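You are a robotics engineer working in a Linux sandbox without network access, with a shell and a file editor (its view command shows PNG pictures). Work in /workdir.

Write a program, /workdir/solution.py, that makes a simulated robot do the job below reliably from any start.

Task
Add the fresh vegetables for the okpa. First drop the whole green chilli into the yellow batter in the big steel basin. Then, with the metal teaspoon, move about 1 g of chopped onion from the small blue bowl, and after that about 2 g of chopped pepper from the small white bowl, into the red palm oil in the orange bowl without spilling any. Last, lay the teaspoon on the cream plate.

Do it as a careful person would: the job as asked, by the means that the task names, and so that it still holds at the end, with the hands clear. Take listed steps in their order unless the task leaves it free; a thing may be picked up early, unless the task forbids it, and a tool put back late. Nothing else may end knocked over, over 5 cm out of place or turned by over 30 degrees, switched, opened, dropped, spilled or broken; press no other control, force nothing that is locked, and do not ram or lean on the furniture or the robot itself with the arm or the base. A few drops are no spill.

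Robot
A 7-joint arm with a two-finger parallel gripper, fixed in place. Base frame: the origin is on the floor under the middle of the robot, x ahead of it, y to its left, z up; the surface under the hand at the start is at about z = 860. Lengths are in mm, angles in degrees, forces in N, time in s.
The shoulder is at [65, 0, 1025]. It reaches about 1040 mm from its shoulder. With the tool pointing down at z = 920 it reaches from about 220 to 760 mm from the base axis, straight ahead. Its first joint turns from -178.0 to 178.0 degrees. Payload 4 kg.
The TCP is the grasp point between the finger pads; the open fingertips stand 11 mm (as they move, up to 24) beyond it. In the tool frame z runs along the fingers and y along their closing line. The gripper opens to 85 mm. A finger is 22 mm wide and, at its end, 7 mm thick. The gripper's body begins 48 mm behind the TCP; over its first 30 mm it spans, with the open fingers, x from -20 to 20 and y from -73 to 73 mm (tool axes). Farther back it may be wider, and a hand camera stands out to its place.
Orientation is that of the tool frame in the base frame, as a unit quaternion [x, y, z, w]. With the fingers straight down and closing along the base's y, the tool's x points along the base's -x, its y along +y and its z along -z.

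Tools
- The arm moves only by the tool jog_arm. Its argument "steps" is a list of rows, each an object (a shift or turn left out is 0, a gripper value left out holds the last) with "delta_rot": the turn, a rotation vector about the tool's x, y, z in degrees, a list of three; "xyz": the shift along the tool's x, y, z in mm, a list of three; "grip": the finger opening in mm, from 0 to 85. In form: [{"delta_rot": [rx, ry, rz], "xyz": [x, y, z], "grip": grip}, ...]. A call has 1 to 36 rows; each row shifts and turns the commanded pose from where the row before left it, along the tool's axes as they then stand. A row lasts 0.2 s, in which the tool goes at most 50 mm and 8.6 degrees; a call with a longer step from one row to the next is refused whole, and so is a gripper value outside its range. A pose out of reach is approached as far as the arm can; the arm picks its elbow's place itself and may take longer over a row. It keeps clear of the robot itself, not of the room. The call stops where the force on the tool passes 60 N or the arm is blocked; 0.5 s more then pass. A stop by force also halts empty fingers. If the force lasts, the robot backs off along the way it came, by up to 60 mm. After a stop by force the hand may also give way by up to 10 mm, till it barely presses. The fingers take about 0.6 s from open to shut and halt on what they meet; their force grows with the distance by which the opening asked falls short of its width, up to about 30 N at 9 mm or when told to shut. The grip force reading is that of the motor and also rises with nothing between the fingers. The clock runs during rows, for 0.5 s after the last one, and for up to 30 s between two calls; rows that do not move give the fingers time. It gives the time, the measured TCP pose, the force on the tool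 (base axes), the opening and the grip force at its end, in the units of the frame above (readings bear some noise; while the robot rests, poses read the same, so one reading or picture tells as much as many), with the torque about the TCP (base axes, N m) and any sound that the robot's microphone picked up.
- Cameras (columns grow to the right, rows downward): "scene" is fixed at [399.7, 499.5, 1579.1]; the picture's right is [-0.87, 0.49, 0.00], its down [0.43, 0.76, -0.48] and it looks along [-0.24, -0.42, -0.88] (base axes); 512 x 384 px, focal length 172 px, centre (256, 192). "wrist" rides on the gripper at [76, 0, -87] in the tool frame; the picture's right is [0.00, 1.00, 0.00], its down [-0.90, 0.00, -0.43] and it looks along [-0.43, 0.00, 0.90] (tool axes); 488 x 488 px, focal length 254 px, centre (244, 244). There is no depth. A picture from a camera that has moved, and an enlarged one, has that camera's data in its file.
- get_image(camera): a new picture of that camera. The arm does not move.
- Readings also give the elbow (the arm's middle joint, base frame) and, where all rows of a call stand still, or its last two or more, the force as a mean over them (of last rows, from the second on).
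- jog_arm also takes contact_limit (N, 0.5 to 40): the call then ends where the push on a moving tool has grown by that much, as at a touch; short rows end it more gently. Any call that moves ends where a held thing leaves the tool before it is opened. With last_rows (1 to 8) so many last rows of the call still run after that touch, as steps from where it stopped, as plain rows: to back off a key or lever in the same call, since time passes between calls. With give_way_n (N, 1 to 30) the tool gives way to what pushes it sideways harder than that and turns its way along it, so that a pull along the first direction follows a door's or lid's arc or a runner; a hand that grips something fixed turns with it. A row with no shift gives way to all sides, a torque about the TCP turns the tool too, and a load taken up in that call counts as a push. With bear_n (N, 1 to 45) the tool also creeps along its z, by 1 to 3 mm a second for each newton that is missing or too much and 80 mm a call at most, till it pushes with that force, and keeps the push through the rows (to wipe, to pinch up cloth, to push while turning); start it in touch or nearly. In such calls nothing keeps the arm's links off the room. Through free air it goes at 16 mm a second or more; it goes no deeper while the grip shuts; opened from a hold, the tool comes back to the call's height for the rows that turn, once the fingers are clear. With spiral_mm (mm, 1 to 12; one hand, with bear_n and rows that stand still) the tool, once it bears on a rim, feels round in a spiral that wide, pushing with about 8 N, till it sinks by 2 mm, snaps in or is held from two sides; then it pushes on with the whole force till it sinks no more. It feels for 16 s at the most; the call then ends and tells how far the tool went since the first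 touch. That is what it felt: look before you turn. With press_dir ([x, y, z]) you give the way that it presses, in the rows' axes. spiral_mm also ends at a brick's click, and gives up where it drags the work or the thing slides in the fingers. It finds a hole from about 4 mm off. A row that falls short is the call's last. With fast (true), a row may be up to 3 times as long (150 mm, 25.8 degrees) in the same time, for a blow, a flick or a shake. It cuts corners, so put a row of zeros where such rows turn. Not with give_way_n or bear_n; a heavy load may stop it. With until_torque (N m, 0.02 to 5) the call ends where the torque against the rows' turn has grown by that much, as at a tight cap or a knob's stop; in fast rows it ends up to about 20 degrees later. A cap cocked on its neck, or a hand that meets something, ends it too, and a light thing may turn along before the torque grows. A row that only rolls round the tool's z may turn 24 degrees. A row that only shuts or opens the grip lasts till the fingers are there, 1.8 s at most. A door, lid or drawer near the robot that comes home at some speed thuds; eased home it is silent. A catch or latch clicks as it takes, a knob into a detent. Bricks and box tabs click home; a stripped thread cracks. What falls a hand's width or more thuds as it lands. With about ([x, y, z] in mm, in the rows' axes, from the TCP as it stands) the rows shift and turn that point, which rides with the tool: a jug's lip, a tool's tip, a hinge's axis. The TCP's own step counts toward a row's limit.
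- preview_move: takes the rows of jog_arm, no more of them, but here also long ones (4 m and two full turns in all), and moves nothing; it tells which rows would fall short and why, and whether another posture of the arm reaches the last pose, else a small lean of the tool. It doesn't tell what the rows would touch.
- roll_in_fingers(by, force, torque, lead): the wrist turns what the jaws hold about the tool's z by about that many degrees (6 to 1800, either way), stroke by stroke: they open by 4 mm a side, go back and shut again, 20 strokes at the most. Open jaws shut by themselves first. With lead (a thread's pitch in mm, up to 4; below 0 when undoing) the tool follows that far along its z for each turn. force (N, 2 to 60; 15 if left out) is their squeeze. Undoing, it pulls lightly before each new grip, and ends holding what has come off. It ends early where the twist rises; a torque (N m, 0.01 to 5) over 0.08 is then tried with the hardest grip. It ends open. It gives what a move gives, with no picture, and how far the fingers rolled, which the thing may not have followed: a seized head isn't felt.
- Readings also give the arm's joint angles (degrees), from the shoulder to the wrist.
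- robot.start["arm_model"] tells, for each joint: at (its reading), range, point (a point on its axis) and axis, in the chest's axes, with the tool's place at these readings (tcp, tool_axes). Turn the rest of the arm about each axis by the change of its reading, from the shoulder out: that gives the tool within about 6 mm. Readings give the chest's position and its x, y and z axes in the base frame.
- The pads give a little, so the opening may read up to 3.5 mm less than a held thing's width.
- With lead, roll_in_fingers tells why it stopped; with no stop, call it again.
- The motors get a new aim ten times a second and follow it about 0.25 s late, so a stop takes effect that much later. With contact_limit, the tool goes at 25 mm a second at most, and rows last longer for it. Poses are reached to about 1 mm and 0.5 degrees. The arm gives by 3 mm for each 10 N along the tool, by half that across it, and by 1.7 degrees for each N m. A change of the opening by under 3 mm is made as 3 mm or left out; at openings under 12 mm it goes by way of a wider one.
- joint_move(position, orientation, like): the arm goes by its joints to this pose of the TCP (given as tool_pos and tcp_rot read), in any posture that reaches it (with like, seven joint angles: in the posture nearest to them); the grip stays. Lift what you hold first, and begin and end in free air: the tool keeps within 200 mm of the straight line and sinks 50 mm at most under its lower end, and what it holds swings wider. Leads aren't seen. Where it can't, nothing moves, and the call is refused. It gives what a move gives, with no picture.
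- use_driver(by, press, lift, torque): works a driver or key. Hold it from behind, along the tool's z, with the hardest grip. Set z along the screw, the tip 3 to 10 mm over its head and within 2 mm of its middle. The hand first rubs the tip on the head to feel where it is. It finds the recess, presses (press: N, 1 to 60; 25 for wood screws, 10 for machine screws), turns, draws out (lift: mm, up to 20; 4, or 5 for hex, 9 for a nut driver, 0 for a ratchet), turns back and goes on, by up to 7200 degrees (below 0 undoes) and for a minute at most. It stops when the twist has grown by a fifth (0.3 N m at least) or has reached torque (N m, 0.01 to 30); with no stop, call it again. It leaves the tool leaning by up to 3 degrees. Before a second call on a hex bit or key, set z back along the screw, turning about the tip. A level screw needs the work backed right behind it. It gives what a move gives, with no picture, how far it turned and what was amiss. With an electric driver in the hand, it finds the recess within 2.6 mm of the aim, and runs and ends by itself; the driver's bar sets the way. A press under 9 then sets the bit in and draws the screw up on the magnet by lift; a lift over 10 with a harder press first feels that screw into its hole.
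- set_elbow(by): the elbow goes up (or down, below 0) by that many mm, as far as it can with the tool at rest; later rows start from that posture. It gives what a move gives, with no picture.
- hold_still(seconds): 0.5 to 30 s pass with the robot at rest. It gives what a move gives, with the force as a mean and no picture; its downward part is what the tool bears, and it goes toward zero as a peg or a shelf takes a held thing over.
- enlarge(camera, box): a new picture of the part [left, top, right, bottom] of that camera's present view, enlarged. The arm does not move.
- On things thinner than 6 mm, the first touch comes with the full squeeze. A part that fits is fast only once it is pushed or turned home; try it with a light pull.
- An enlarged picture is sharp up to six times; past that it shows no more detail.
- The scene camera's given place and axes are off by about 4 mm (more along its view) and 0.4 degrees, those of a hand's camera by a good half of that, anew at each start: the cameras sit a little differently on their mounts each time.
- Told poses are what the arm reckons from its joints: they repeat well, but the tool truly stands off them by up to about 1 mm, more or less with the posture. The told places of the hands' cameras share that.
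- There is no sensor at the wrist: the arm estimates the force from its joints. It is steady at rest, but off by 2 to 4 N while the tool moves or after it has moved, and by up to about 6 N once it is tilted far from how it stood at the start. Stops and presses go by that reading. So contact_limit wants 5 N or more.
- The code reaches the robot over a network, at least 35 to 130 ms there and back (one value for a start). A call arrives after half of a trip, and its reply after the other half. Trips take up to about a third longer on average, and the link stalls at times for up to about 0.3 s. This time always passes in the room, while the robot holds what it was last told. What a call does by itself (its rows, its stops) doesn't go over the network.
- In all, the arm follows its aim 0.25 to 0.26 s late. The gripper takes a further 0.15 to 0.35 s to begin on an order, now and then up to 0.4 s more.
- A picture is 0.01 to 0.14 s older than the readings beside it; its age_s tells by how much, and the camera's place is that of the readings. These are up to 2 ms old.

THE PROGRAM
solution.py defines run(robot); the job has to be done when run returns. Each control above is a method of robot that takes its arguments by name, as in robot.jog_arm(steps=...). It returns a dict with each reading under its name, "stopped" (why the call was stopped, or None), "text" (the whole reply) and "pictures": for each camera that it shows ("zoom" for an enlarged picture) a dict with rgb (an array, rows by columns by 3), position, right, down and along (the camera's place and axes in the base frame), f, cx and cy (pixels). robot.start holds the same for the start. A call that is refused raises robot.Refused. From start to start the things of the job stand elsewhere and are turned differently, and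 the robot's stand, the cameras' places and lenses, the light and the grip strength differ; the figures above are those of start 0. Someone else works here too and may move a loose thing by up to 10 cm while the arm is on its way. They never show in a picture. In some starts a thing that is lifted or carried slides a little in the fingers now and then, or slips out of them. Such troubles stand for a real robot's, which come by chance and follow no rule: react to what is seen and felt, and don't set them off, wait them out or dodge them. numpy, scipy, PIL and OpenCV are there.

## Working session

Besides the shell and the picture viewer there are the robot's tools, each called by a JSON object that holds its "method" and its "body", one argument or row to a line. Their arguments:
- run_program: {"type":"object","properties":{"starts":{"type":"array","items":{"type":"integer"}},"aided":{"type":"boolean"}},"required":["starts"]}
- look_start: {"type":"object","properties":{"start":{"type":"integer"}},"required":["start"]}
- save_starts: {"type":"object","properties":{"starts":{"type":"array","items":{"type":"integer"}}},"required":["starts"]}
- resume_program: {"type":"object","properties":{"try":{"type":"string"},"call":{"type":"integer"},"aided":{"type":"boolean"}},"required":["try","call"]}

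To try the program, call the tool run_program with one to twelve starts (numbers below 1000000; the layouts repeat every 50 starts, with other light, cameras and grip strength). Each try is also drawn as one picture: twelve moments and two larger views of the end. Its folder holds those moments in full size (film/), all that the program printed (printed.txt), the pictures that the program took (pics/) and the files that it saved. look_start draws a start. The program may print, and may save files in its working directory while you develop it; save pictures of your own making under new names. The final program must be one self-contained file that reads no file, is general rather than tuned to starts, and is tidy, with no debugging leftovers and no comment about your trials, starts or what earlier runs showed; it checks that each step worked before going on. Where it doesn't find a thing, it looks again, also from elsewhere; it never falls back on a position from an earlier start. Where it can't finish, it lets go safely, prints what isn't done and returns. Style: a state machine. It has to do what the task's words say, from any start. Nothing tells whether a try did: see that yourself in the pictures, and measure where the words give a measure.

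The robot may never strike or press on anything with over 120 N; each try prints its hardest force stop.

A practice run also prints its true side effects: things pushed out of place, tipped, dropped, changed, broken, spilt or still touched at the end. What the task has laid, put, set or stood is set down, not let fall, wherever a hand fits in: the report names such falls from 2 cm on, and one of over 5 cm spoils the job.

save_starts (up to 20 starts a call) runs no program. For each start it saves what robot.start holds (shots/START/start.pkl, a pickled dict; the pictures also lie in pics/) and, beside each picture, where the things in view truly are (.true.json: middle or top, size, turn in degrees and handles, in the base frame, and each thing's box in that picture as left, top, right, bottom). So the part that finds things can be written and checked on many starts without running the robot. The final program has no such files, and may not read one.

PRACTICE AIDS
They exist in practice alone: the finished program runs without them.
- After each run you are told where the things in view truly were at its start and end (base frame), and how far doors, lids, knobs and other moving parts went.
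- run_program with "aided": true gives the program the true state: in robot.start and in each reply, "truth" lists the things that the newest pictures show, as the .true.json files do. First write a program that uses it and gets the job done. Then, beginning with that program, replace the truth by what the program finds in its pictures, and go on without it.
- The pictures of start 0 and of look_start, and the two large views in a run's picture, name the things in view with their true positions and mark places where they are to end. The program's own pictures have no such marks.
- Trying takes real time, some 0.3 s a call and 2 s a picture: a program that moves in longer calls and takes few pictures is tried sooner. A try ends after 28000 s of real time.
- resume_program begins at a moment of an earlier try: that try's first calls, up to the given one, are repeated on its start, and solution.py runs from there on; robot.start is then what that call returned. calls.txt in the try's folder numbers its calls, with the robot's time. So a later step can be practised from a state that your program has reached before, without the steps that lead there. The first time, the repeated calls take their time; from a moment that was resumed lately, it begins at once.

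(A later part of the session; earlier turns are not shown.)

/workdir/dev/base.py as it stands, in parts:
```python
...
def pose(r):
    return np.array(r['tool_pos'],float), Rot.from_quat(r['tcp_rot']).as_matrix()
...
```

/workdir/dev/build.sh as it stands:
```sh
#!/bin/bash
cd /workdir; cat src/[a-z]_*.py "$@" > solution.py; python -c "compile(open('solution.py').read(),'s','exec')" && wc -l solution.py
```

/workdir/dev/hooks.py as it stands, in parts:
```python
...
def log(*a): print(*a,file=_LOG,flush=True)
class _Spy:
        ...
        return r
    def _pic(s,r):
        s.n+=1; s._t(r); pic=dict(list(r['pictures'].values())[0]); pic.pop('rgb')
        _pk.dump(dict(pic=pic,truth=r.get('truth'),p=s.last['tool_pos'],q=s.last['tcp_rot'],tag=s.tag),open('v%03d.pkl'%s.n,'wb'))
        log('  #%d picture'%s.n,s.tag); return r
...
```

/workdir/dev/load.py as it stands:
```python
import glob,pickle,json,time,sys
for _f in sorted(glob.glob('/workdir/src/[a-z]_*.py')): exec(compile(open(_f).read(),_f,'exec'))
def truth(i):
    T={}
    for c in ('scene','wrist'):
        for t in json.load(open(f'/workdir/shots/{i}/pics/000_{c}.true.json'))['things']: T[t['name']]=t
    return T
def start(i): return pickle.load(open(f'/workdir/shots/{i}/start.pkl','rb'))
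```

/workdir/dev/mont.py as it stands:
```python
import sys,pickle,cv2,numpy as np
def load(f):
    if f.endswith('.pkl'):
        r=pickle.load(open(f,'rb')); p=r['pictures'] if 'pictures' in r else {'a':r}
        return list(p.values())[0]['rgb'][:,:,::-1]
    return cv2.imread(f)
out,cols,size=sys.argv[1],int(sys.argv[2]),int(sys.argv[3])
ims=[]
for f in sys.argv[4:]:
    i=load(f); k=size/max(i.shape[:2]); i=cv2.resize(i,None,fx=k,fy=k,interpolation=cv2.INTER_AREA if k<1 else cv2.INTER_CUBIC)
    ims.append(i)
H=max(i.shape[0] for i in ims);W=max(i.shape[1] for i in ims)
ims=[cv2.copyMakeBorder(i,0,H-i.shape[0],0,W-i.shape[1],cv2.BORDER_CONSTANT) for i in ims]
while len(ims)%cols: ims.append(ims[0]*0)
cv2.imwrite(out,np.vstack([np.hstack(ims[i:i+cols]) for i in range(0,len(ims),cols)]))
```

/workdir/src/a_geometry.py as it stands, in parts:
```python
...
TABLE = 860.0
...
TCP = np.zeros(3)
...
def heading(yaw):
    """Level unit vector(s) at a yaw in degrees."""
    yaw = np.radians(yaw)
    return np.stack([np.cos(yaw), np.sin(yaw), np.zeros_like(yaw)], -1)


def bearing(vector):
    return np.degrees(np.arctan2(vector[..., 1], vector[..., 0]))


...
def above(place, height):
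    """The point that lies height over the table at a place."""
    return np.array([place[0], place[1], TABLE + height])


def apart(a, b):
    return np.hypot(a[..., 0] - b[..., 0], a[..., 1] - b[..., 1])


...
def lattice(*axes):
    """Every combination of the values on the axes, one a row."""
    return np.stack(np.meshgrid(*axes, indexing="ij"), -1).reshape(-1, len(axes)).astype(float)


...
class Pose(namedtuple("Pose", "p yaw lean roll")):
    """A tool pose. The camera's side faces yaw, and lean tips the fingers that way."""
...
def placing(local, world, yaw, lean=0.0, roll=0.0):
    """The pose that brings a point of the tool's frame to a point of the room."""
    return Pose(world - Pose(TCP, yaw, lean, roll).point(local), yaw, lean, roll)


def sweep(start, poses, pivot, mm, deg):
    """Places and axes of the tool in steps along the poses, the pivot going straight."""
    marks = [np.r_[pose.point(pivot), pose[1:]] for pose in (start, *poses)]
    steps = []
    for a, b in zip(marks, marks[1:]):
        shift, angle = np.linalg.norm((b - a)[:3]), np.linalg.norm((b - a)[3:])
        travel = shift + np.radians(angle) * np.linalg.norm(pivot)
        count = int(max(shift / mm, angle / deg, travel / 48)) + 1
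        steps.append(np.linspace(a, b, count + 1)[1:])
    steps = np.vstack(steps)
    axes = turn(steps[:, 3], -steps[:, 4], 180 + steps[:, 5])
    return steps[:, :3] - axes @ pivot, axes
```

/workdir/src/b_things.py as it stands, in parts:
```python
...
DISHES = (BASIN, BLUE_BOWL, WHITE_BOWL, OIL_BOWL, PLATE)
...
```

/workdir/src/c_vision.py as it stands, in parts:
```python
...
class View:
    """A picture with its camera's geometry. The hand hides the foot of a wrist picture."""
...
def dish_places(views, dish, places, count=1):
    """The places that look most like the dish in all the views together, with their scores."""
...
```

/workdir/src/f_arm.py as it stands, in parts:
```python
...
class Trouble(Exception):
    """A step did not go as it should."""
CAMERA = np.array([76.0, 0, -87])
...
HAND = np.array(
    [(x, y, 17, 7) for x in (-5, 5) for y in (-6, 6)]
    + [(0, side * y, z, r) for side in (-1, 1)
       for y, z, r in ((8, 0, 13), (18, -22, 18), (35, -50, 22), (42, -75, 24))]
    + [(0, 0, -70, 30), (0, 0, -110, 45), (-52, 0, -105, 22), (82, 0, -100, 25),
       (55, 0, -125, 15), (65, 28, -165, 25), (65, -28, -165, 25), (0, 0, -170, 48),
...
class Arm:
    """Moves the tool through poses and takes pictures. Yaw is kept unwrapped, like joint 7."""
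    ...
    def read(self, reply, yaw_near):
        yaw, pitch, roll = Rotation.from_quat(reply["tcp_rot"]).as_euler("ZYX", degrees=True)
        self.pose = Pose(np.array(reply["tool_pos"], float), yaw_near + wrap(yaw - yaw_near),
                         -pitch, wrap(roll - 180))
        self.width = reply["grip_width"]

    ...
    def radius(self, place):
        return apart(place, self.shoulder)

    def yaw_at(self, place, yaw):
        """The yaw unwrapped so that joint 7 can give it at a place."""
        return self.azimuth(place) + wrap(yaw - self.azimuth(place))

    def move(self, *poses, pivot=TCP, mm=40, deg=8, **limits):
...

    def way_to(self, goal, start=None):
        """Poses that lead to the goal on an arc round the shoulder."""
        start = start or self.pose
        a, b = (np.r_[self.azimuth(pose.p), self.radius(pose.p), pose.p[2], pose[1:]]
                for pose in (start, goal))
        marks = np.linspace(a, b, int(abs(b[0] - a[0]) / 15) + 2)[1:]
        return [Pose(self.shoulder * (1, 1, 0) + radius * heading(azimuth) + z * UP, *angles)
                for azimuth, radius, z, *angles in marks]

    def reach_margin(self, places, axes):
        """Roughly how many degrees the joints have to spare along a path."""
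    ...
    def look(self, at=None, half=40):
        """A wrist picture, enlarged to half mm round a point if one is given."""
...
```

```bash
cd /workdir; for i in 1 3 13 17 18 19; do cat runs/019_start$i/log.txt; done; cut -c1-400 runs/019_start1/calls.txt | head
```

```text
margin -3.0492368776093315
  #1 t2.5 rows 9 [ 420  218 1240] 141 4 0 F [0.8, -0.5, -0.2] J [176 -27 114  48  23 118  94] w 85.0  ['out of reach, approached as far as the arm can']
margin -2.995138207651223
  #1 t3.2 rows 11 [ 485   17 1249] -101 5 0 F [0.1, 0.0, -0.8] J [  14   21   16   43    0  117 -101] w 85.3  ['out of reach, approached as far as the arm can']
margin -2.9411220503454416
  #1 t2.2 rows 4 [ 330 -339 1256] -150 5 1 F [-0.3, 1.9, -0.6] J [-45  21   4  41   5 117 -99] w 85.1  
  #2 picture survey
margin -2.941122050345541
  #3 t3.2 rows 9 [ 330 -338 1256] -150 5 1 F [-0.3, 1.9, -0.6] J [-45  21   4  41   5 117 -99] w 85.1  ['out of reach, approached as far as the arm can']
margin -3.022177195743552
  #1 t3.9 rows 12 [ 485   51 1254] -94 5 1 F [-0.7, -0.1, -0.5] J [ 22  21  24  43  -3 117 -96] w 85.1  ['out of reach, approached as far as the arm can']
  #2 picture survey
margin -3.022177195743552
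  #3 t5.4 rows 8 [ 484  -64 1257] -108 5 1 F [0.6, -1.2, -0.5] J [ -1  21   8  42   4 117 -99] w 85.1  ['out of reach, approached as far as the arm can']
margin -2.995138207651223
  #1 t3.3 rows 4 [ 113  430 1257] -178 5 -1 F [-0.7, -0.5, 0.0] J [ 65  24 -30  40   6 118  92] w 85.3  
  #2 picture survey
margin -2.995138207651138
  #3 t4.3 rows 9 [ 113  430 1257] -178 5 -1 F [-0.8, -0.5, 0.0] J [ 65  24 -30  40   6 118  92] w 85.3  ['out of reach, approached as far as the arm can']
margin -3.0763173192719933
  #1 t4.0 rows 15 [ 478 -110 1253] 85 6 0 F [0.0, 1.0, -0.4] J [-28  23 -18  40   1 118  97] w 85.1  ['out of reach, approached as far as the arm can']
  #2 picture survey
margin -3.0763173192719933
  #3 t5.9 rows 9 [ 490   33 1255] 103 5 -1 F [-0.6, 0.5, -1.3] J [ -4  22  -9  41  -3 117  98] w 85.1  ['out of reach, approached as far as the arm can']
1 2.5 s jog_arm
```

```bash
cd /workdir; python - <<'E'
import pickle,numpy as np
for i in range(35):
    st=pickle.load(open(f'shots/{i}/start.pkl','rb')); print(i,np.round(st['joint angles']).astype(int),np.round(st['elbow']).astype(int),np.round(st['tool_pos']).astype(int),np.round(st['tcp_rot'],2))
print(st['arm_model']['range'])
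E
head -3 runs/013_start1/printed.txt; cat runs/019_start{8,21,24,26,27,30}/log.txt | grep rows | cut -c1-110
```

```text
0 [87  7  1 80  0 93 94] [  68   53 1442] [  83  367 1150] [-0.  1.  0.  0.]
1 [116 -31  78  82  31 102 148] [ 161 -185 1390] [ 418  -19 1151] [ 0.  1. -0.  0.]
2 [ 34   2   0  80   0  98 147] [  74    3 1445] [ 330  180 1180] [-0.  1.  0. -0.]
3 [   3    1   13   78    0  101 -170] [  67   -5 1446] [ 372  -53 1195] [ 0.  1.  0. -0.]
4 [110 -20  75  89  20  97 146] [ 117 -128 1422] [ 373   50 1150] [-0.  1.  0.  0.]
5 [ 65   4   0  82   0  93 115] [  79   28 1444] [ 205  315 1151] [0. 1. 0. 0.]
6 [120 -16  80  76  16 106 143] [ 125  -89 1431] [ 364   96 1209] [ 0.  1. -0.  0.]
7 [-122  -25  -73   86  -25  101 -135] [ 151  163 1402] [ 372  -53 1150] [-0.  1.  0.  0.]
8 [  0  12 -31  76   6  94 150] [ 143   -6 1437] [ 411  157 1152] [-0.  1.  0.  0.]
9 [126 -27  71  88  26 100 128] [ 176 -143 1403] [ 362  105 1150] [0. 1. 0. 0.]
10 [ 14   2 -14  86   0  93 152] [  70   -3 1445] [ 345  149 1150] [-0.  1.  0.  0.]
11 [ 63   4  -1  83   0  93 116] [  80   26 1444] [ 212  311 1152] [ 0.  1. -0.  0.]
12 [122 -29  84  80  29 101 148] [ 173 -163 1396] [ 432    5 1151] [0. 1. 0. 0.]
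13 [ -22    3   28   75   -2  102 -130] [  81  -15 1445] [ 285 -246 1201] [0. 1. 0. 0.]
14 [98  9  0 77  0 94 82] [  55   67 1440] [   3  377 1151] [ 0.  1. -0.  0.]
15 [ 34  13  -2  72   1  95 143] [ 143   50 1434] [ 390  242 1152] [0. 1. 0. 0.]
16 [ 56   4   0  84   0  93 123] [  79   19 1445] [ 245  285 1151] [0. 1. 0. 0.]
17 [ -11    1   11   82    0   97 -158] [  66   -7 1446] [ 358 -116 1177] [0. 1. 0. 0.]
18 [85  6  4 80  0 93 99] [  70   48 1443] [ 111  359 1152] [0. 1. 0. 0.]
19 [  8  15 -25  66   6 100 149] [ 164    8 1432] [ 426  173 1179] [-0.  1.  0.  0.]
20 [ 33  14  -6  66   1 100 142] [ 149   51 1433] [ 389  246 1180] [0. 1. 0. 0.]
21 [ -14    1    8   87    0   93 -159] [  63   -6 1446] [ 359 -113 1151] [0. 1. 0. 0.]
22 [94  8  4 74  0 98 90] [  62   60 1441] [  55  372 1173] [-0.  1.  0.  0.]
23 [ 24   2  -9  86   0  93 147] [  73    0 1445] [ 331  177 1151] [ 0.  1.  0. -0.]
24 [   4    1   14   77    0  102 -170] [  70   -5 1445] [ 372  -54 1202] [ 0.  1.  0. -0.]
25 [ 76   6   2  74   0 100 106] [  76   43 1443] [ 156  343 1188] [0. 1. 0. 0.]
26 [ -52    3    0   84    0   93 -128] [  70  -21 1445] [ 267 -264 1151] [-0.  1.  0. -0.]
27 [ 91   8   1  71   0 100  90] [  64   62 1441] [  58  372 1189] [0. 1. 0. 0.]
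28 [ -3  16 -37  67  10 100 149] [ 172  -13 1430] [ 435  151 1176] [-0.  1.  0.  0.]
29 [ 13   6 -16  59   2 115 151] [ 101    4 1444] [ 347  146 1268] [0. 1. 0. 0.]
30 [ 35  13  -3  61   1 106 142] [ 142   51 1434] [ 377  242 1211] [0. 1. 0. 0.]
31 [ -62    4    1   83    0   93 -117] [  69  -30 1444] [ 218 -307 1151] [0. 1. 0. 0.]
32 [ 78   6   0  81   0  93 102] [  75   43 1443] [ 136  351 1151] [0. 1. 0. 0.]
33 [ 72   6   0  75   0  99 108] [  78   40 1443] [ 168  336 1185] [-0.  1. -0.  0.]
34 [ 35  13  -2  72   1  95 143] [ 142   51 1434] [ 388  245 1152] [0. 1. 0. 0.]
[[-175.0, 175.0], [-126.0, 126.0], [-175.0, 175.0], [2.0, 145.0], [-175.0, 175.0], [-117.0, 117.0], [-175.0, 175.0]]
closed 861.2384822926813 [0.7, -0.5, 0.8] 19.6
11s:12,23 13s:12,23 22s:10,24,6 25s:9,24 34s:6,23,11 36s:6,23 45s:4,23,15 48s:4,24 57s:2,23,16 59s:2,24 68s:-1,23,19 71s:-2,23 80s:-12,17,26 82s:-14,17 92s:-13,16,26   #1 t3.9 rows 15 [ 470 -126 1250] 85 5 0 F [-0.5, 1.3, 1.7] J [-30  23 -20  41   2 118  98] w 85.1  ['out of 
  #1 t2.6 rows 6 [ 359 -314 1255] -144 5 1 F [-0.6, -1.1, 0.9] J [-40  22   5  41   5 118 -98] w 85.3  
  #3 t3.4 rows 9 [ 359 -314 1255] -144 5 1 F [-0.5, -1.1, 1.3] J [-40  21   5  41   5 118 -98] w 85.3  ['out o
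  #1 t3.4 rows 12 [ 479   64 1252] -95 5 0 F [-1.5, -1.8, -0.7] J [  23   21   21   43   -2  118 -100] w 85.2 
  #1 t2.9 rows 5 [ 364 -309 1256] -144 5 1 F [0.6, 0.5, -0.5] J [-39  22   4  40   5 118 -98] w 85.0  
  #3 t3.8 rows 9 [ 364 -309 1257] -144 5 1 F [0.6, 0.5, -0.4] J [-39  22   4  40   5 118 -99] w 85.0  ['out of
  #1 t3.0 rows 3 [  96  432 1256] -175 5 -1 F [-1.4, 0.3, 1.3] J [ 68  24 -30  40   6 118  92] w 85.3  
  #3 t4.8 rows 9 [ 122  427 1256] -179 6 -1 F [-1.8, -1.1, 2.2] J [ 76  21  -3  41  -6 118  99] w 85.3  ['out 
  #1 t2.9 rows 7 [ 420  233 1249] 138 5 0 F [0.9, -0.1, -1.0] J [ 20  22 -18  42   2 118 101] w 85.0  ['out of
  #3 t4.5 rows 9 [ 474  114 1253] 117 5 0 F [2.5, 2.1, -1.5] J [  1  23 -23  41   3 118  97] w 85.0  ['out of 
```

```bash
cd /workdir; python - <<'E'
s=open('src/a_geometry.py').read()
s=s.replace('''def sweep(start''','''def tipped(local, world, yaw, lean, toward, angle):
    """As placing, with the fingers tipped by a further angle toward a bearing."""
    more = angle * heading(toward - yaw)
    return placing(local, world, yaw, lean + more[0], more[1])


def sweep(start''')
open('src/a_geometry.py','w').write(s)
s=open('src/f_arm.py').read()
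s=s.replace('''    def way_to(''','''    def straighten(self):
        """Bring the elbow upright, from where every joint has room both ways."""
        azimuth = self.azimuth(self.pose.p)
        twist = 90 * np.sign(self.pose.yaw - azimuth)
        goal = Pose(above(self.shoulder + 380 * heading(azimuth), 330), azimuth + twist, 0, 0)
        try:
            self.read(self.robot.joint_move(
                position=goal.p.tolist(),
                orientation=Rotation.from_matrix(goal.axes).as_quat().tolist(),
                like=[float(x) for x in (azimuth, 10, 0, 70, 0, 100, twist)]), goal.yaw)
        except self.robot.Refused:
            self.move(goal)

    def way_to(''')
s+='''

class Planner:
    """Picks, among ways of doing a step, one that the arm reaches and that touches nothing."""

    def __init__(self, arm):
        self.arm = arm
        self.dishes = {}

    def gap(self, places, axes, balls, target=None):
        """The least room that the balls have along a path, in mm."""
        centres = places[:, None] + np.einsum("nij,kj->nki", axes, balls[:, :3])
        height, size = centres[..., 2] - TABLE, balls[:, 3]
        gaps = [(height - size - 45)[:, balls[:, 2] < -90].min()]
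        if target is not None:
            # Tall things stand further back, so the hand stays on this side of its work.
            beyond = self.arm.radius(centres) + size - self.arm.radius(target)
            gaps.append((130 + 0.4 * height - beyond).min())
        for dish, place in self.dishes.items():
            section = np.stack([apart(centres, place), height], -1)
            wall = np.array(dish.wall, float)
            for a, b in zip(wall, wall[1:]):
                along = np.clip((section - a) @ (b - a) / ((b - a) @ (b - a)), 0, 1)
                off = np.linalg.norm(section - a - along[..., None] * (b - a), axis=-1)
                gaps.append((off - size).min())
        return min(gaps)

    def choose(self, options, target, pivot=TCP, balls=HAND):
        """The best of the (cost, poses) options, the way to the first pose included."""
        best, lowest = None, np.inf
        for cost, poses in sorted(options, key=lambda option: option[0]):
            if cost >= lowest:
                break
            work = sweep(poses[0], poses, pivot, 8, 4)
            way = sweep(self.arm.pose, self.arm.way_to(poses[0]), TCP, 25, 8)
            reach, gap = self.arm.reach_margin(*work), self.gap(*work, balls, target)
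            cost += (max(5 - reach, 0) + max(8 - gap, 0)
                     + max(2 - self.arm.reach_margin(*way), 0) + max(10 - self.gap(*way, balls), 0))
            if min(reach, gap) > 0 and cost < lowest:
                best, lowest = poses, cost
        if best is None:
            raise Trouble("no clear way was found")
        return best

    def face(self, place, distance, yaws=None, balls=HAND):
        """Bring the wrist camera to that distance from a place, as nearly over it as it goes."""
        arm = self.arm
        azimuth = arm.azimuth(place)
        twist = arm.pose.yaw - arm.azimuth(arm.pose.p)
        sight = CAMERA + distance * np.array([-0.21, 0, 0.98])
        if yaws is None:
            yaws = azimuth + np.arange(-150, 151, 30)
        options = [(abs(yaw - azimuth - twist) / 60 + abs(angle) / 8,
                    [tipped(sight, place, yaw, 12, azimuth, angle)])
                   for yaw in yaws for angle in (-24, -12, 0, 8, 16, 24, 32, 40)]
        arm.move(*arm.way_to(self.choose(options, None, balls=balls)[0]))
'''
open('src/f_arm.py','w').write(s)
s=open('dev/hooks.py').read()
s=s.replace("    def _pic(","    def joint_move(s,**k):\n        r=s._r.joint_move(**k); s.n+=1; s.last=r; log('  #%d joint_move t%.1f'%(s.n,r['t']),np.round(r['joint angles']).astype(int),r['stopped']); return r\n    def _pic(")
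open('dev/hooks.py','w').write(s)
E
cat > dev/e5.py <<'E'
def run(robot):
  try:
    robot=_Spy(robot); a=Arm(robot); pl=Planner(a); sv=View(robot.start['pictures']['scene'])
    g=np.arange(-1050,1051,15.); P=lattice(g,g,[TABLE]); P=P[(a.radius(P)>150)&(a.radius(P)<1050)]
    F=[dish_places([sv],d,P)[0] for d in DISHES]; az0=np.median([a.azimuth(p) for p,s in F])
    a.straighten()
    rel=90*np.sign(a.pose.yaw-a.azimuth(a.pose.p)); A=az0+np.array([-48,-16,16,48])
    if abs(A[-1]-a.azimuth(a.pose.p))<abs(A[0]-a.azimuth(a.pose.p)): A=A[::-1]
    for az in A:
        pl.face(above(a.shoulder+500*heading(az),0),470,[az+rel]); robot.tag='survey'; a.look()
    for n in ('chilli pepper','teaspoon'):
        t=robot.truth[n]; c=above(t['centre'],7); robot.tag=n
        if n=='teaspoon':
            yaw=a.yaw_at(c,t['yaw']); pl.face(c,235,[yaw]); a.look(); a.look(c,85)
            y2=yaw-90*np.sign(yaw-a.azimuth(c)); pl.face(c,235,[y2]); a.look(c,85)
        else:
            pl.face(c,280); a.look()
  except Trouble as e: print(e)
E
dev/build.sh dev/hooks.py dev/e5.py
```

```text
486 solution.py
```

{"method": "run_program", "body": {
  "starts": [1],
  "aided": true
}}

```text
start 1: the program ran to its end; ended at 29 s after 16 calls; force stops 0; side effects: none; picture: runs/020_start1/film.png
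truly, at the start (base frame, mm): chilli pepper middle [442.0, 294.0, 866.0], turned 95.0 degrees; steel basin middle [805.0, -40.0, 910.0], turned 81.0 degrees; teaspoon middle [367.0, -66.0, 867.0], turned 118.0 degrees; blue bowl middle [544.0, 148.0, 884.0], turned -101.0 degrees; orange bowl middle [500.0, -240.0, 893.0], turned -90.0 degrees; white bowl middle [549.0, -32.0, 884.0], turned -93.0 degrees; cream plate middle [359.0, -467.0, 879.0], turned 0.0 degrees
truly, at the end (base frame, mm): steel basin middle [805.0, -40.0, 910.0], turned 81.0 degrees; teaspoon middle [367.0, -66.0, 867.0], turned 118.0 degrees; blue bowl middle [544.0, 148.0, 884.0], turned -101.0 degrees; orange bowl middle [500.0, -240.0, 893.0], turned -90.0 degrees; white bowl middle [549.0, -32.0, 884.0], turned -93.0 degrees; cream plate middle [359.0, -467.0, 879.0], turned 0.0 degrees
truly, parts that move: top counter drawer slides from 0 (shut) to 475 (open) mm: 0 at the start, 0 to 0 on the way, 0 at the end
```

```bash
cd /workdir; cat runs/020_start1/log.txt; ls runs/020_start1/pics; python dev/mont.py dev/m.png 4 440 $(ls runs/020_start1/pics/*.png | grep -v 000_)
```

```text
  #1 joint_move t6.3 [ -2  10   1  69   0 101  90] None
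  #2 t10.1 rows 12 [ 309 -378 1226] 40 12 -8 F [0.9, -0.5, 0.2] J [-51  18  24  55 -22 105 108] w 85.0  
  #3 picture survey
  #4 t13.4 rows 9 [ 469 -189 1226] 72 11 -8 F [0.9, 0.6, 1.3] J [-28  17  11  55 -17 104 104] w 85.0  
  #5 picture survey
  #6 t16.1 rows 9 [ 508   57 1228] 104 12 -7 F [0.0, -0.2, 0.5] J [ -4  18  -3  54 -13 104 101] w 85.0  
  #7 picture survey
  #8 t18.8 rows 9 [ 410  286 1226] 135 11 -8 F [0.2, 0.3, -0.1] J [ 22  18 -14  54  -9 103  98] w 85.0  
  #9 picture survey
  #10 t21.3 rows 5 [ 477  250 1047] 127 11 0 F [0.1, 0.3, 1.0] J [ 17  27 -11  73  -7  83 102] w 85.0  
  #11 picture chilli pepper
  #12 t25.2 rows 12 [ 395 -114 1001] 118 12 0 F [0.0, 1.3, 0.6] J [-25  16   1  98  -8  76 146] w 85.0  
  #13 picture teaspoon
  #14 picture teaspoon
  #15 t28.6 rows 12 [ 318  -92 1001] 27 11 0 F [0.1, -0.3, 0.1] J [-25  -7   6 123 -11  58  64] w 85.0  
  #16 picture teaspoon
000_scene.json
000_scene.png
000_wrist.json
000_wrist.png
004_wrist.json
004_wrist.png
007_wrist.json
007_wrist.png
009_wrist.json
009_wrist.png
012_wrist.json
012_wrist.png
014_wrist.json
014_wrist.png
017_wrist.json
017_wrist.png
018_zoom.json
018_zoom.png
020_zoom.json
020_zoom.png
```

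View /workdir/dev/m.png

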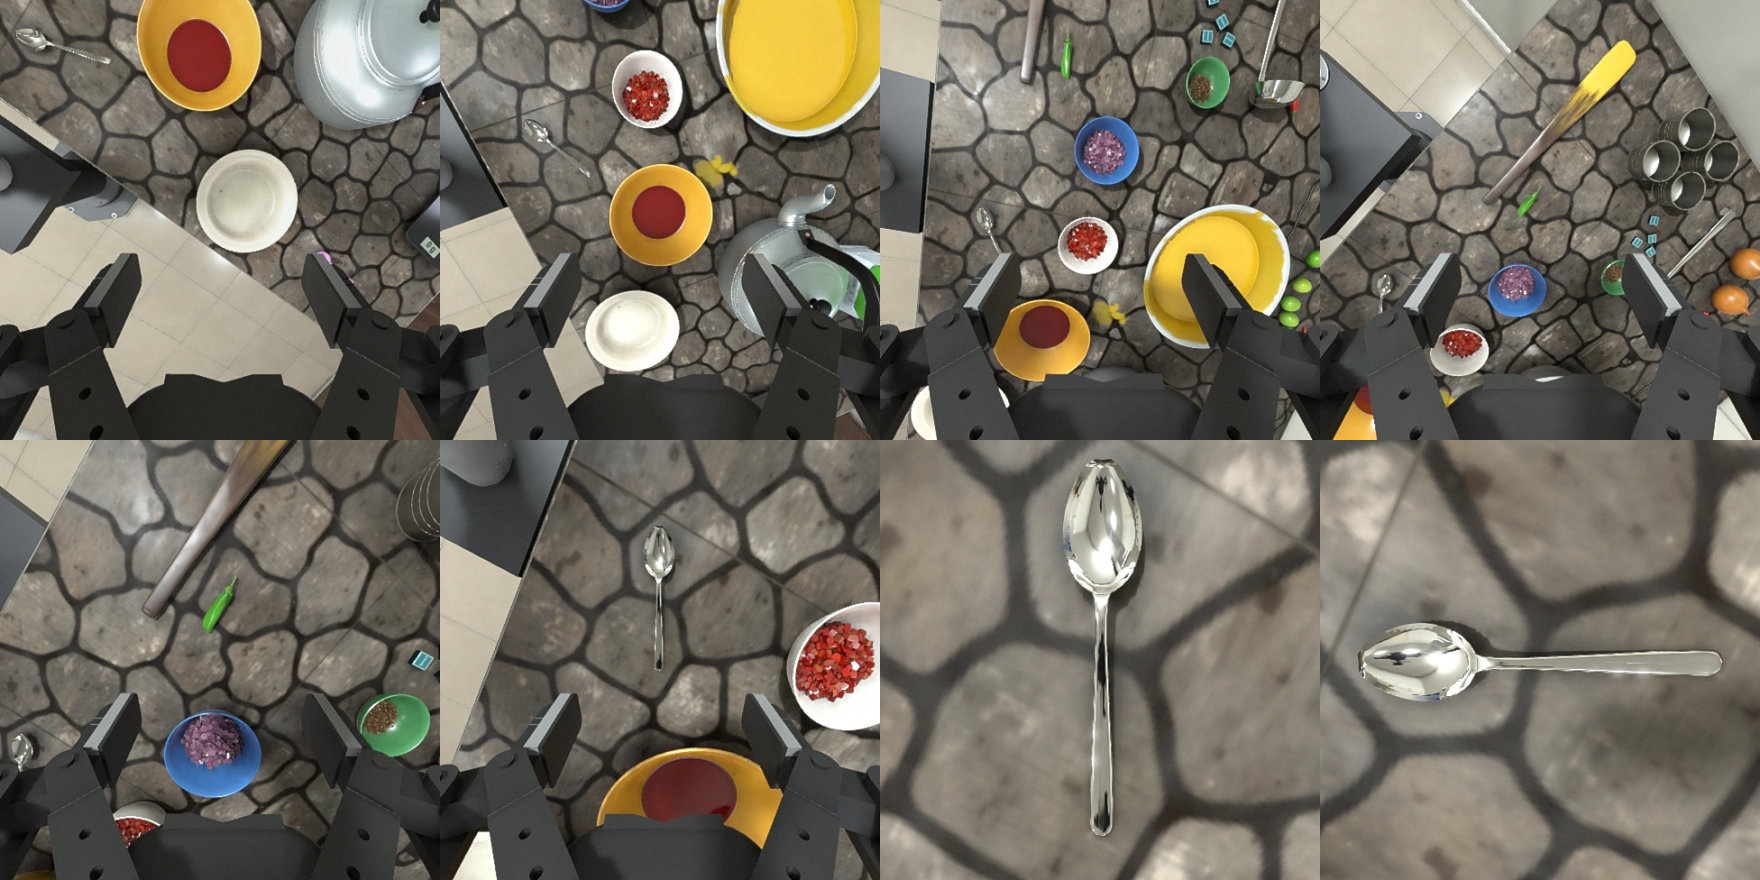

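{"method": "run_program", "body": {
  "starts": [3,8,13,17,18,19,24,27,30],
  "aided": true
}}

```text
start 3: the program ran to its end; ended at 24 s after 16 calls; force stops 0; side effects: none; picture: runs/021_start3/film.png
truly, at the start (base frame, mm): chilli pepper middle [305.0, 367.0, 866.0], turned -62.0 degrees; steel basin middle [672.0, 491.0, 910.0], turned -45.0 degrees; teaspoon middle [515.0, 8.0, 867.0], turned -125.0 degrees; blue bowl middle [262.0, 533.0, 884.0], turned 135.0 degrees; orange bowl middle [594.0, 184.0, 893.0], turned -45.0 degrees; white bowl middle [421.0, 289.0, 884.0], turned 43.0 degrees; cream plate middle [677.0, -109.0, 879.0], turned 150.0 degrees
truly, at the end (base frame, mm): chilli pepper middle [305.0, 367.0, 866.0], turned -62.0 degrees; steel basin middle [672.0, 491.0, 910.0], turned -45.0 degrees; teaspoon middle [515.0, 8.0, 867.0], turned -125.0 degrees; blue bowl middle [262.0, 533.0, 884.0], turned 135.0 degrees; orange bowl middle [594.0, 184.0, 893.0], turned -45.0 degrees; white bowl middle [421.0, 289.0, 884.0], turned 43.0 degrees; cream plate middle [677.0, -109.0, 879.0], turned 150.0 degrees; kettle lid middle [890.0, 167.0, 1004.0], turned 116.0 degrees; aluminium kettle middle [872.0, 204.0, 986.0], turned 116.0 degrees
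truly, parts that move: top counter drawer slides from 0 (shut) to 475 (open) mm: 0 at the start, 0 to 0 on the way, 0 at the end

start 8: the program ran to its end; ended at 26 s after 16 calls; force stops 0; side effects: none; picture: runs/021_start8/film.png
truly, at the start (base frame, mm): chilli pepper middle [162.0, 528.0, 866.0], turned 125.0 degrees; steel basin middle [579.0, 657.0, 910.0], turned -40.0 degrees; teaspoon middle [237.0, 288.0, 867.0], turned -43.0 degrees; blue bowl middle [283.0, 469.0, 884.0], turned -121.0 degrees; orange bowl middle [559.0, 219.0, 893.0], turned -45.0 degrees; white bowl middle [408.0, 322.0, 884.0], turned 149.0 degrees; cream plate middle [660.0, -36.0, 879.0], turned -141.0 degrees
truly, at the end (base frame, mm): chilli pepper middle [162.0, 528.0, 866.0], turned 125.0 degrees; steel basin middle [579.0, 657.0, 910.0], turned -40.0 degrees; teaspoon middle [237.0, 288.0, 867.0], turned -43.0 degrees; blue bowl middle [283.0, 469.0, 884.0], turned -121.0 degrees; orange bowl middle [559.0, 219.0, 893.0], turned -45.0 degrees; white bowl middle [408.0, 322.0, 884.0], turned 149.0 degrees; cream plate middle [660.0, -36.0, 879.0], turned -141.0 degrees

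start 13: the program ran to its end; ended at 23 s after 16 calls; force stops 0; side effects: none; picture: runs/021_start13/film.png
truly, at the start (base frame, mm): chilli pepper middle [526.0, 239.0, 866.0], turned -165.0 degrees; steel basin middle [870.0, -20.0, 910.0], turned 167.0 degrees; teaspoon middle [291.0, -212.0, 867.0], turned 1.0 degrees; blue bowl middle [336.0, -5.0, 884.0], turned -80.0 degrees; orange bowl middle [500.0, -290.0, 893.0], turned -90.0 degrees; white bowl middle [512.0, -115.0, 884.0], turned 88.0 degrees; cream plate middle [384.0, -553.0, 879.0], turned -31.0 degrees
truly, at the end (base frame, mm): chilli pepper middle [526.0, 239.0, 866.0], turned -165.0 degrees; steel basin middle [870.0, -20.0, 910.0], turned 167.0 degrees; teaspoon middle [291.0, -212.0, 867.0], turned 1.0 degrees; blue bowl middle [336.0, -5.0, 884.0], turned -80.0 degrees; orange bowl middle [500.0, -290.0, 893.0], turned -90.0 degrees; white bowl middle [512.0, -115.0, 884.0], turned 88.0 degrees; cream plate middle [384.0, -553.0, 879.0], turned -31.0 degrees
truly, parts that move: top counter drawer slides from 0 (shut) to 475 (open) mm: 0 at the start, 0 to 0 on the way, 0 at the end

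start 17: the program ran to its end; ended at 28 s after 16 calls; force stops 0; side effects: none; picture: runs/021_start17/film.png
truly, at the start (base frame, mm): chilli pepper middle [533.0, -212.0, 866.0], turned -69.0 degrees; steel basin middle [707.0, -607.0, 910.0], turned -129.0 degrees; teaspoon middle [90.0, -433.0, 867.0], turned 121.0 degrees; blue bowl middle [260.0, -223.0, 884.0], turned 123.0 degrees; orange bowl middle [219.0, -559.0, 893.0], turned -135.0 degrees; white bowl middle [344.0, -396.0, 884.0], turned -136.0 degrees; cream plate middle [14.0, -622.0, 879.0], turned -135.0 degrees; wooden stirring stick middle [608.0, 0.0, 866.0], turned -135.0 degrees
truly, at the end (base frame, mm): chilli pepper middle [533.0, -212.0, 866.0], turned -69.0 degrees; steel basin middle [707.0, -607.0, 910.0], turned -129.0 degrees; teaspoon middle [90.0, -433.0, 867.0], turned 121.0 degrees; blue bowl middle [260.0, -223.0, 884.0], turned 123.0 degrees; orange bowl middle [219.0, -559.0, 893.0], turned -135.0 degrees; white bowl middle [344.0, -396.0, 884.0], turned -136.0 degrees; cream plate middle [14.0, -622.0, 879.0], turned -135.0 degrees
truly, parts that move: top counter drawer slides from 0 (shut) to 475 (open) mm: 0 at the start, 0 to 0 on the way, 0 at the end

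start 18: the program ran to its end; ended at 26 s after 16 calls; force stops 0; side effects: none; picture: runs/021_start18/film.png
truly, at the start (base frame, mm): chilli pepper middle [175.0, 712.0, 866.0], turned 30.0 degrees; steel basin middle [576.0, 673.0, 910.0], turned -82.0 degrees; teaspoon middle [389.0, 96.0, 867.0], turned 45.0 degrees; blue bowl middle [183.0, 346.0, 884.0], turned -39.0 degrees; orange bowl middle [523.0, 255.0, 893.0], turned -45.0 degrees; white bowl middle [267.0, 213.0, 884.0], turned 45.0 degrees; cream plate middle [590.0, -41.0, 879.0], turned 89.0 degrees; wooden stirring stick middle [-35.0, 643.0, 866.0], turned -45.0 degrees
truly, at the end (base frame, mm): steel basin middle [576.0, 673.0, 910.0], turned -82.0 degrees; teaspoon middle [389.0, 96.0, 867.0], turned 45.0 degrees; blue bowl middle [183.0, 346.0, 884.0], turned -39.0 degrees; orange bowl middle [523.0, 255.0, 893.0], turned -45.0 degrees; white bowl middle [267.0, 213.0, 884.0], turned 45.0 degrees; cream plate middle [590.0, -41.0, 879.0], turned 89.0 degrees
truly, parts that move: top counter drawer slides from 0 (shut) to 475 (open) mm: 0 at the start, 0 to 0 on the way, 0 at the end

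start 19: the program ran to its end; ended at 28 s after 16 calls; force stops 0; side effects: none; picture: runs/021_start19/film.png
truly, at the start (base frame, mm): chilli pepper middle [430.0, 533.0, 866.0], turned -62.0 degrees; steel basin middle [645.0, 630.0, 910.0], turned 125.0 degrees; teaspoon middle [266.0, 285.0, 867.0], turned -49.0 degrees; blue bowl middle [239.0, 564.0, 884.0], turned -108.0 degrees; orange bowl middle [559.0, 219.0, 893.0], turned -45.0 degrees; white bowl middle [378.0, 305.0, 884.0], turned 46.0 degrees; cream plate middle [648.0, -42.0, 879.0], turned 113.0 degrees
truly, at the end (base frame, mm): steel basin middle [645.0, 630.0, 910.0], turned 125.0 degrees; teaspoon middle [266.0, 285.0, 867.0], turned -49.0 degrees; blue bowl middle [239.0, 564.0, 884.0], turned -108.0 degrees; orange bowl middle [559.0, 219.0, 893.0], turned -45.0 degrees; white bowl middle [378.0, 305.0, 884.0], turned 46.0 degrees; cream plate middle [648.0, -42.0, 879.0], turned 113.0 degrees
truly, parts that move: top counter drawer slides from 0 (shut) to 475 (open) mm: 0 at the start, 0 to 0 on the way, 0 at the end

start 24: the program ran to its end; ended at 16 s after 8 calls; force stops 0; side effects: none; picture: runs/021_start24/film.png
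truly, at the start (base frame, mm): chilli pepper middle [288.0, 504.0, 866.0], turned -72.0 degrees; steel basin middle [612.0, 685.0, 910.0], turned 139.0 degrees; teaspoon middle [447.0, 19.0, 867.0], turned -7.0 degrees; blue bowl middle [193.0, 299.0, 884.0], turned -113.0 degrees; orange bowl middle [559.0, 219.0, 893.0], turned -45.0 degrees; white bowl middle [431.0, 409.0, 884.0], turned 80.0 degrees; cream plate middle [607.0, -80.0, 879.0], turned -43.0 degrees
truly, at the end (base frame, mm): chilli pepper middle [288.0, 504.0, 866.0], turned -72.0 degrees; steel basin middle [612.0, 685.0, 910.0], turned 139.0 degrees; teaspoon middle [447.0, 19.0, 867.0], turned -7.0 degrees; blue bowl middle [193.0, 299.0, 884.0], turned -113.0 degrees; orange bowl middle [559.0, 219.0, 893.0], turned -45.0 degrees; white bowl middle [431.0, 409.0, 884.0], turned 80.0 degrees; cream plate middle [607.0, -80.0, 879.0], turned -43.0 degrees; wooden stirring stick middle [0.0, 608.0, 866.0], turned -45.0 degrees
the arm fell short of its aim

start 27: the program ran to its end; ended at 23 s after 16 calls; force stops 0; side effects: none; picture: runs/021_start27/film.png
truly, at the start (base frame, mm): chilli pepper middle [339.0, 712.0, 866.0], turned 126.0 degrees; steel basin middle [631.0, 624.0, 910.0], turned 48.0 degrees; teaspoon middle [258.0, 264.0, 867.0], turned 125.0 degrees; blue bowl middle [217.0, 593.0, 884.0], turned 33.0 degrees; orange bowl middle [523.0, 255.0, 893.0], turned -45.0 degrees; white bowl middle [394.0, 405.0, 884.0], turned -36.0 degrees; cream plate middle [585.0, -68.0, 879.0], turned 45.0 degrees; wooden stirring stick middle [-35.0, 643.0, 866.0], turned -45.0 degrees
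truly, at the end (base frame, mm): chilli pepper middle [339.0, 712.0, 866.0], turned 126.0 degrees; steel basin middle [631.0, 624.0, 910.0], turned 48.0 degrees; teaspoon middle [258.0, 264.0, 867.0], turned 125.0 degrees; blue bowl middle [217.0, 593.0, 884.0], turned 33.0 degrees; orange bowl middle [523.0, 255.0, 893.0], turned -45.0 degrees; white bowl middle [394.0, 405.0, 884.0], turned -36.0 degrees; cream plate middle [585.0, -68.0, 879.0], turned 45.0 degrees

start 30: the program ran to its end; ended at 29 s after 17 calls; force stops 0; side effects: none; picture: runs/021_start30/film.png
truly, at the start (base frame, mm): chilli pepper middle [481.0, 248.0, 866.0], turned 166.0 degrees; steel basin middle [808.0, 28.0, 910.0], turned -73.0 degrees; teaspoon middle [327.0, -24.0, 867.0], turned 179.0 degrees; blue bowl middle [279.0, 66.0, 884.0], turned -92.0 degrees; orange bowl middle [450.0, -240.0, 893.0], turned -90.0 degrees; white bowl middle [495.0, -45.0, 884.0], turned 88.0 degrees; cream plate middle [296.0, -512.0, 879.0], turned 139.0 degrees; wooden stirring stick middle [330.0, 430.0, 866.0], turned -90.0 degrees; small green bowl middle [650.0, 310.0, 878.0], turned -90.0 degrees; okpa tin middle [510.0, 520.0, 891.0], turned -90.0 degrees
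truly, at the end (base frame, mm): chilli pepper middle [481.0, 248.0, 866.0], turned 166.0 degrees; steel basin middle [808.0, 28.0, 910.0], turned -73.0 degrees; teaspoon middle [327.0, -24.0, 867.0], turned 179.0 degrees; blue bowl middle [279.0, 66.0, 884.0], turned -92.0 degrees; orange bowl middle [450.0, -240.0, 893.0], turned -90.0 degrees; white bowl middle [495.0, -45.0, 884.0], turned 88.0 degrees; cream plate middle [296.0, -512.0, 879.0], turned 139.0 degrees; top counter drawer middle [426.0, 333.0, 728.0], slid to 0.0 (shut 0.0, open 475.0); wooden stirring stick middle [330.0, 430.0, 866.0], turned -90.0 degrees; small green bowl middle [650.0, 310.0, 878.0], turned -90.0 degrees
truly, parts that move: top counter drawer slides from 0 (shut) to 475 (open) mm: 0 at the start, 0 to 0 on the way, 0 at the end
```

```bash
cd /workdir; cat runs/021_start*/printed.txt; cat >> dev/load.py <<'E'
def shots(run):
    """the pictures of a run: dicts with view, truth, tag, p, R"""
    out=[]
    pngs=[f for f in sorted(glob.glob(run+'/pics/*.png'),key=lambda f:int(f.split('/')[-1].split('_')[0])) if '/000_' not in f]
    for f,g in zip(pngs,sorted(glob.glob(run+'/v*.pkl'),key=lambda f:int(f.split('/v')[-1][:-4]))):
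        d=pickle.load(open(g,'rb')); d['pic']['rgb']=cv2.imread(f)[...,::-1]; d['file']=f; d['n']=int(g.split('/v')[-1][:-4])
        d['view']=View(d['pic'],'scene' not in f); d['T']={t['name']:t for t in d['truth'] or []}
        d['R']=Rotation.from_quat(d['q']).as_matrix(); d['p']=np.array(d['p']); out.append(d)
    return out
E
python dev/mont.py dev/m.png 5 340 $(for d in runs/021_start*; do ls $d/pics/*wrist.png | sed -n 6p; done) runs/020_start1/pics/014_wrist.png $(for d in runs/021_start*; do ls $d/pics/*wrist.png | sed -n 7p; done)
```

```text
the arm fell short of its aim
```

View /workdir/dev/m.png

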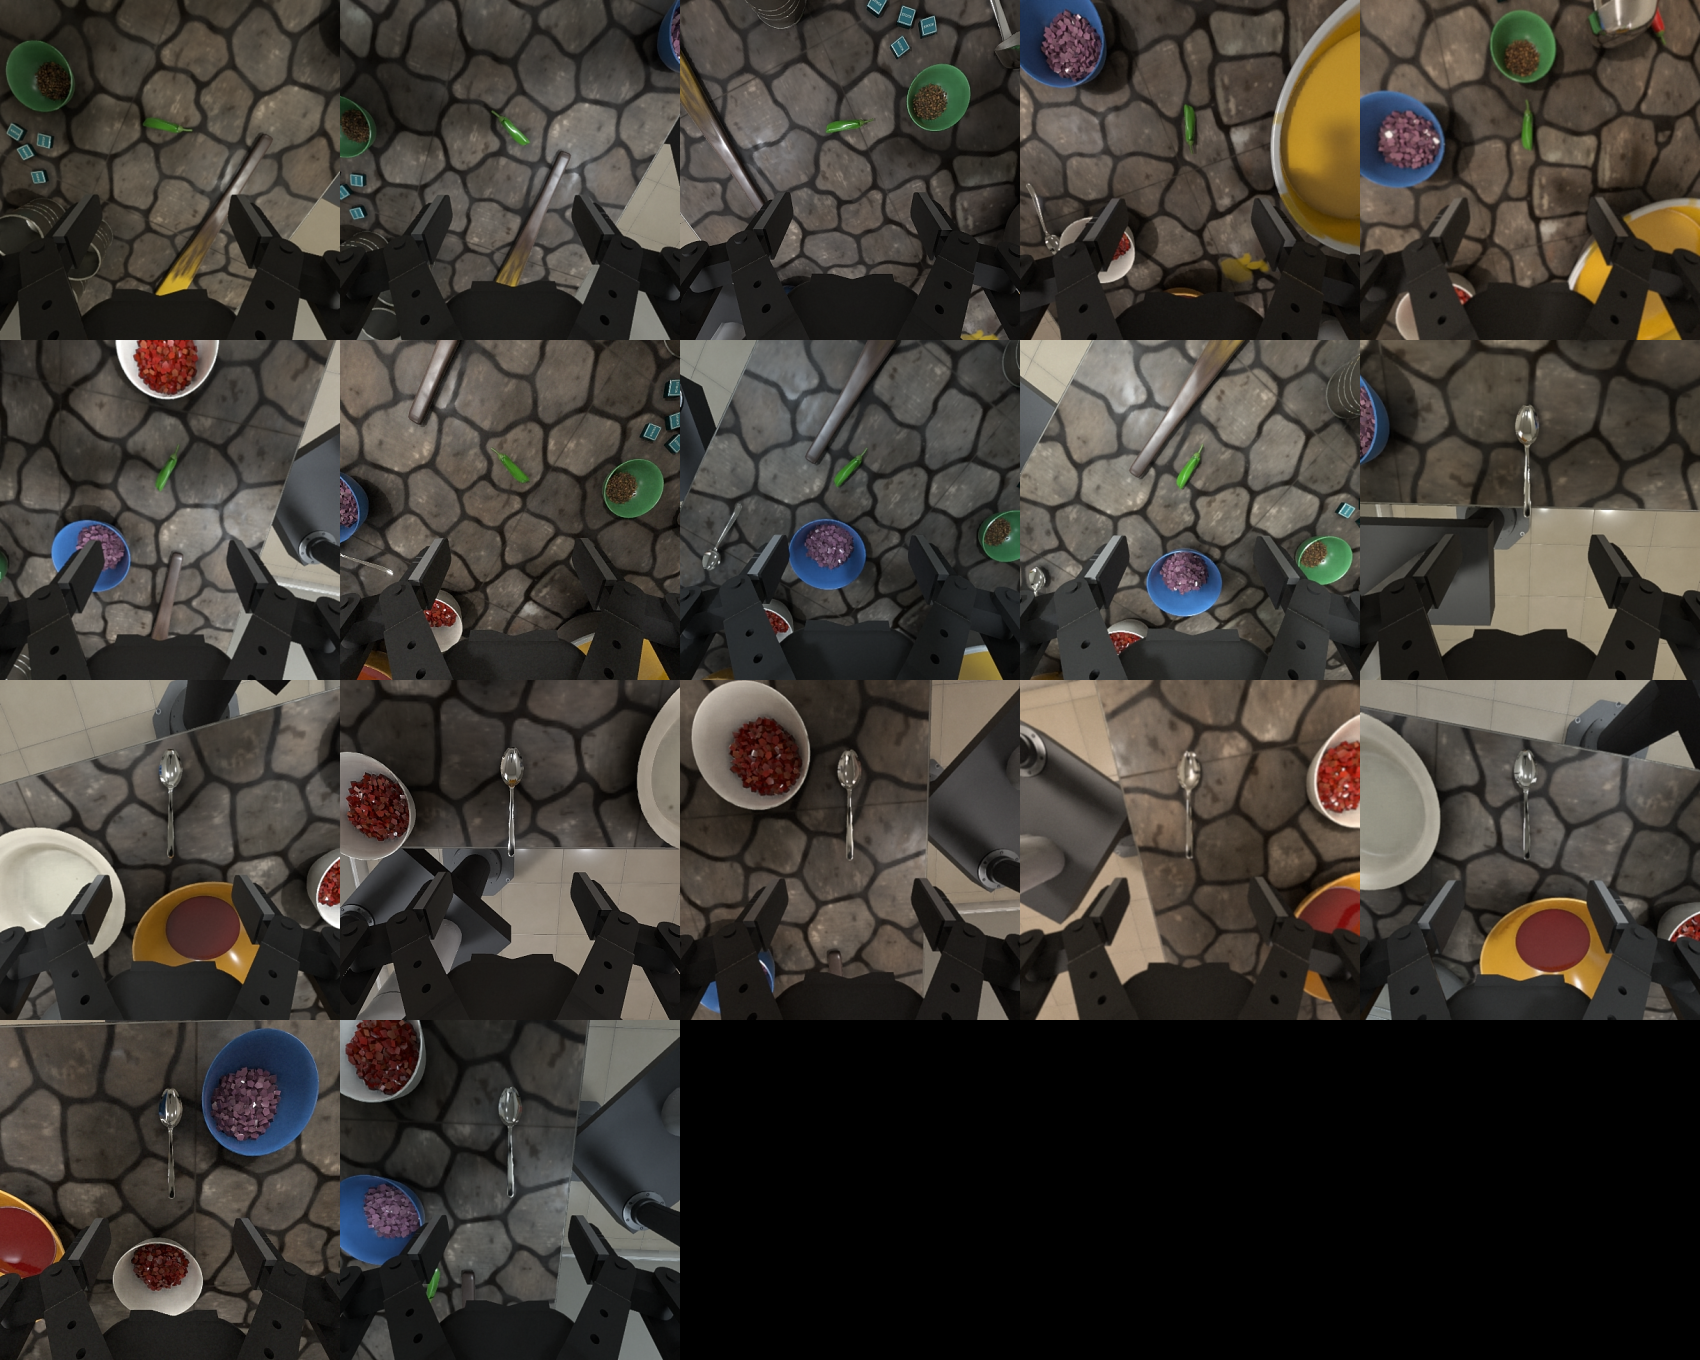

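```bash
cd /workdir; cat runs/021_start24/log.txt; grep rows runs/021_start30/log.txt; grep -h joint_move runs/021*/log.txt
```

```text
  #1 joint_move t5.0 [ -7  10   4  69  -1 101 -89] None
  #2 t6.5 rows 4 [ 507   57 1227] -89 11 8 F [-0.4, -4.2, -0.2] J [  12   17   -7   54   16  104 -103] w 85.2  
  #3 picture survey
  #4 t8.9 rows 9 [ 409  286 1226] -57 12 7 F [0.1, -2.6, 0.6] J [  38   18  -18   54   20  105 -106] w 85.2  
  #5 picture survey
  #6 t11.4 rows 9 [ 206  426 1226] -26 12 8 F [-0.2, -2.2, 0.3] J [  64   19  -28   54   24  106 -108] w 85.2  
  #7 picture survey
  #8 t15.6 rows 9 [ -17  442 1226] 3 12 7 F [0.9, -1.9, 1.0] J [  74   32  -81   54   52  118 -125] w 85.2  ['out of reach, approached as far as the arm can']
  #2 t4.9 rows 3 [ 430  260 1226] 131 11 -7 F [0.0, 0.7, -1.9] J [ 28  17   4  54 -15 104 102] w 85.0  
  #4 t7.3 rows 9 [ 510   24 1226] 100 12 -8 F [1.1, 1.3, -1.4] J [  2  17  14  55 -19 104 106] w 85.0  
  #6 t9.7 rows 9 [ 454 -217 1227] 67 12 -7 F [1.5, 1.2, -3.1] J [-23  17  25  55 -22 106 107] w 85.0  
  #8 t12.1 rows 9 [ 279 -394 1228] 36 11 -8 F [4.0, 0.5, 0.3] J [-48  18  38  55 -26 107 111] w 85.0  
  #10 t16.9 rows 21 [ 510  200 1046] 120 11 0 F [1.7, 0.1, 0.8] J [ 19  27   4  72 -13  84 107] w 85.0  
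  #12 t21.4 rows 19 [ 462   69 1023] -30 11 0 F [2.1, 1.3, -0.5] J [ 44  10  33 103   2  60 -43] w 85.0  
  #13 t25.7 rows 19 [ 382  -25 1001] 178 11 0 F [1.2, 0.0, 0.3] J [  43   21   65  102  -15   81 -155] w 85.0  
  #16 t28.8 rows 12 [ 328   33 1002] -90 11 0 F [1.1, -0.8, -2.2] J [  63   -1   44  117   12   68 -115] w 85.0  
  #1 joint_move t3.1 [-47  10   1  69   0 101 -90] None
  #1 joint_move t4.6 [-19  10   3  69   0 101 -90] None
  #1 joint_move t1.5 [ 82  10   0  69   0 101  90] None
  #1 joint_move t4.0 [ 22  10  -4  69   1 101  89] None
  #1 joint_move t5.0 [ -7  10   4  69  -1 101 -89] None
  #1 joint_move t1.4 [ 91  10   1  69   0 101  90] None
  #1 joint_move t5.0 [ -7  10   4  69  -1 101 -89] None
  #1 joint_move t3.8 [ 39  10   2  69   0 101  91] None
  #1 joint_move t4.0 [ 23  10  -1  69   0 101  90] None
```

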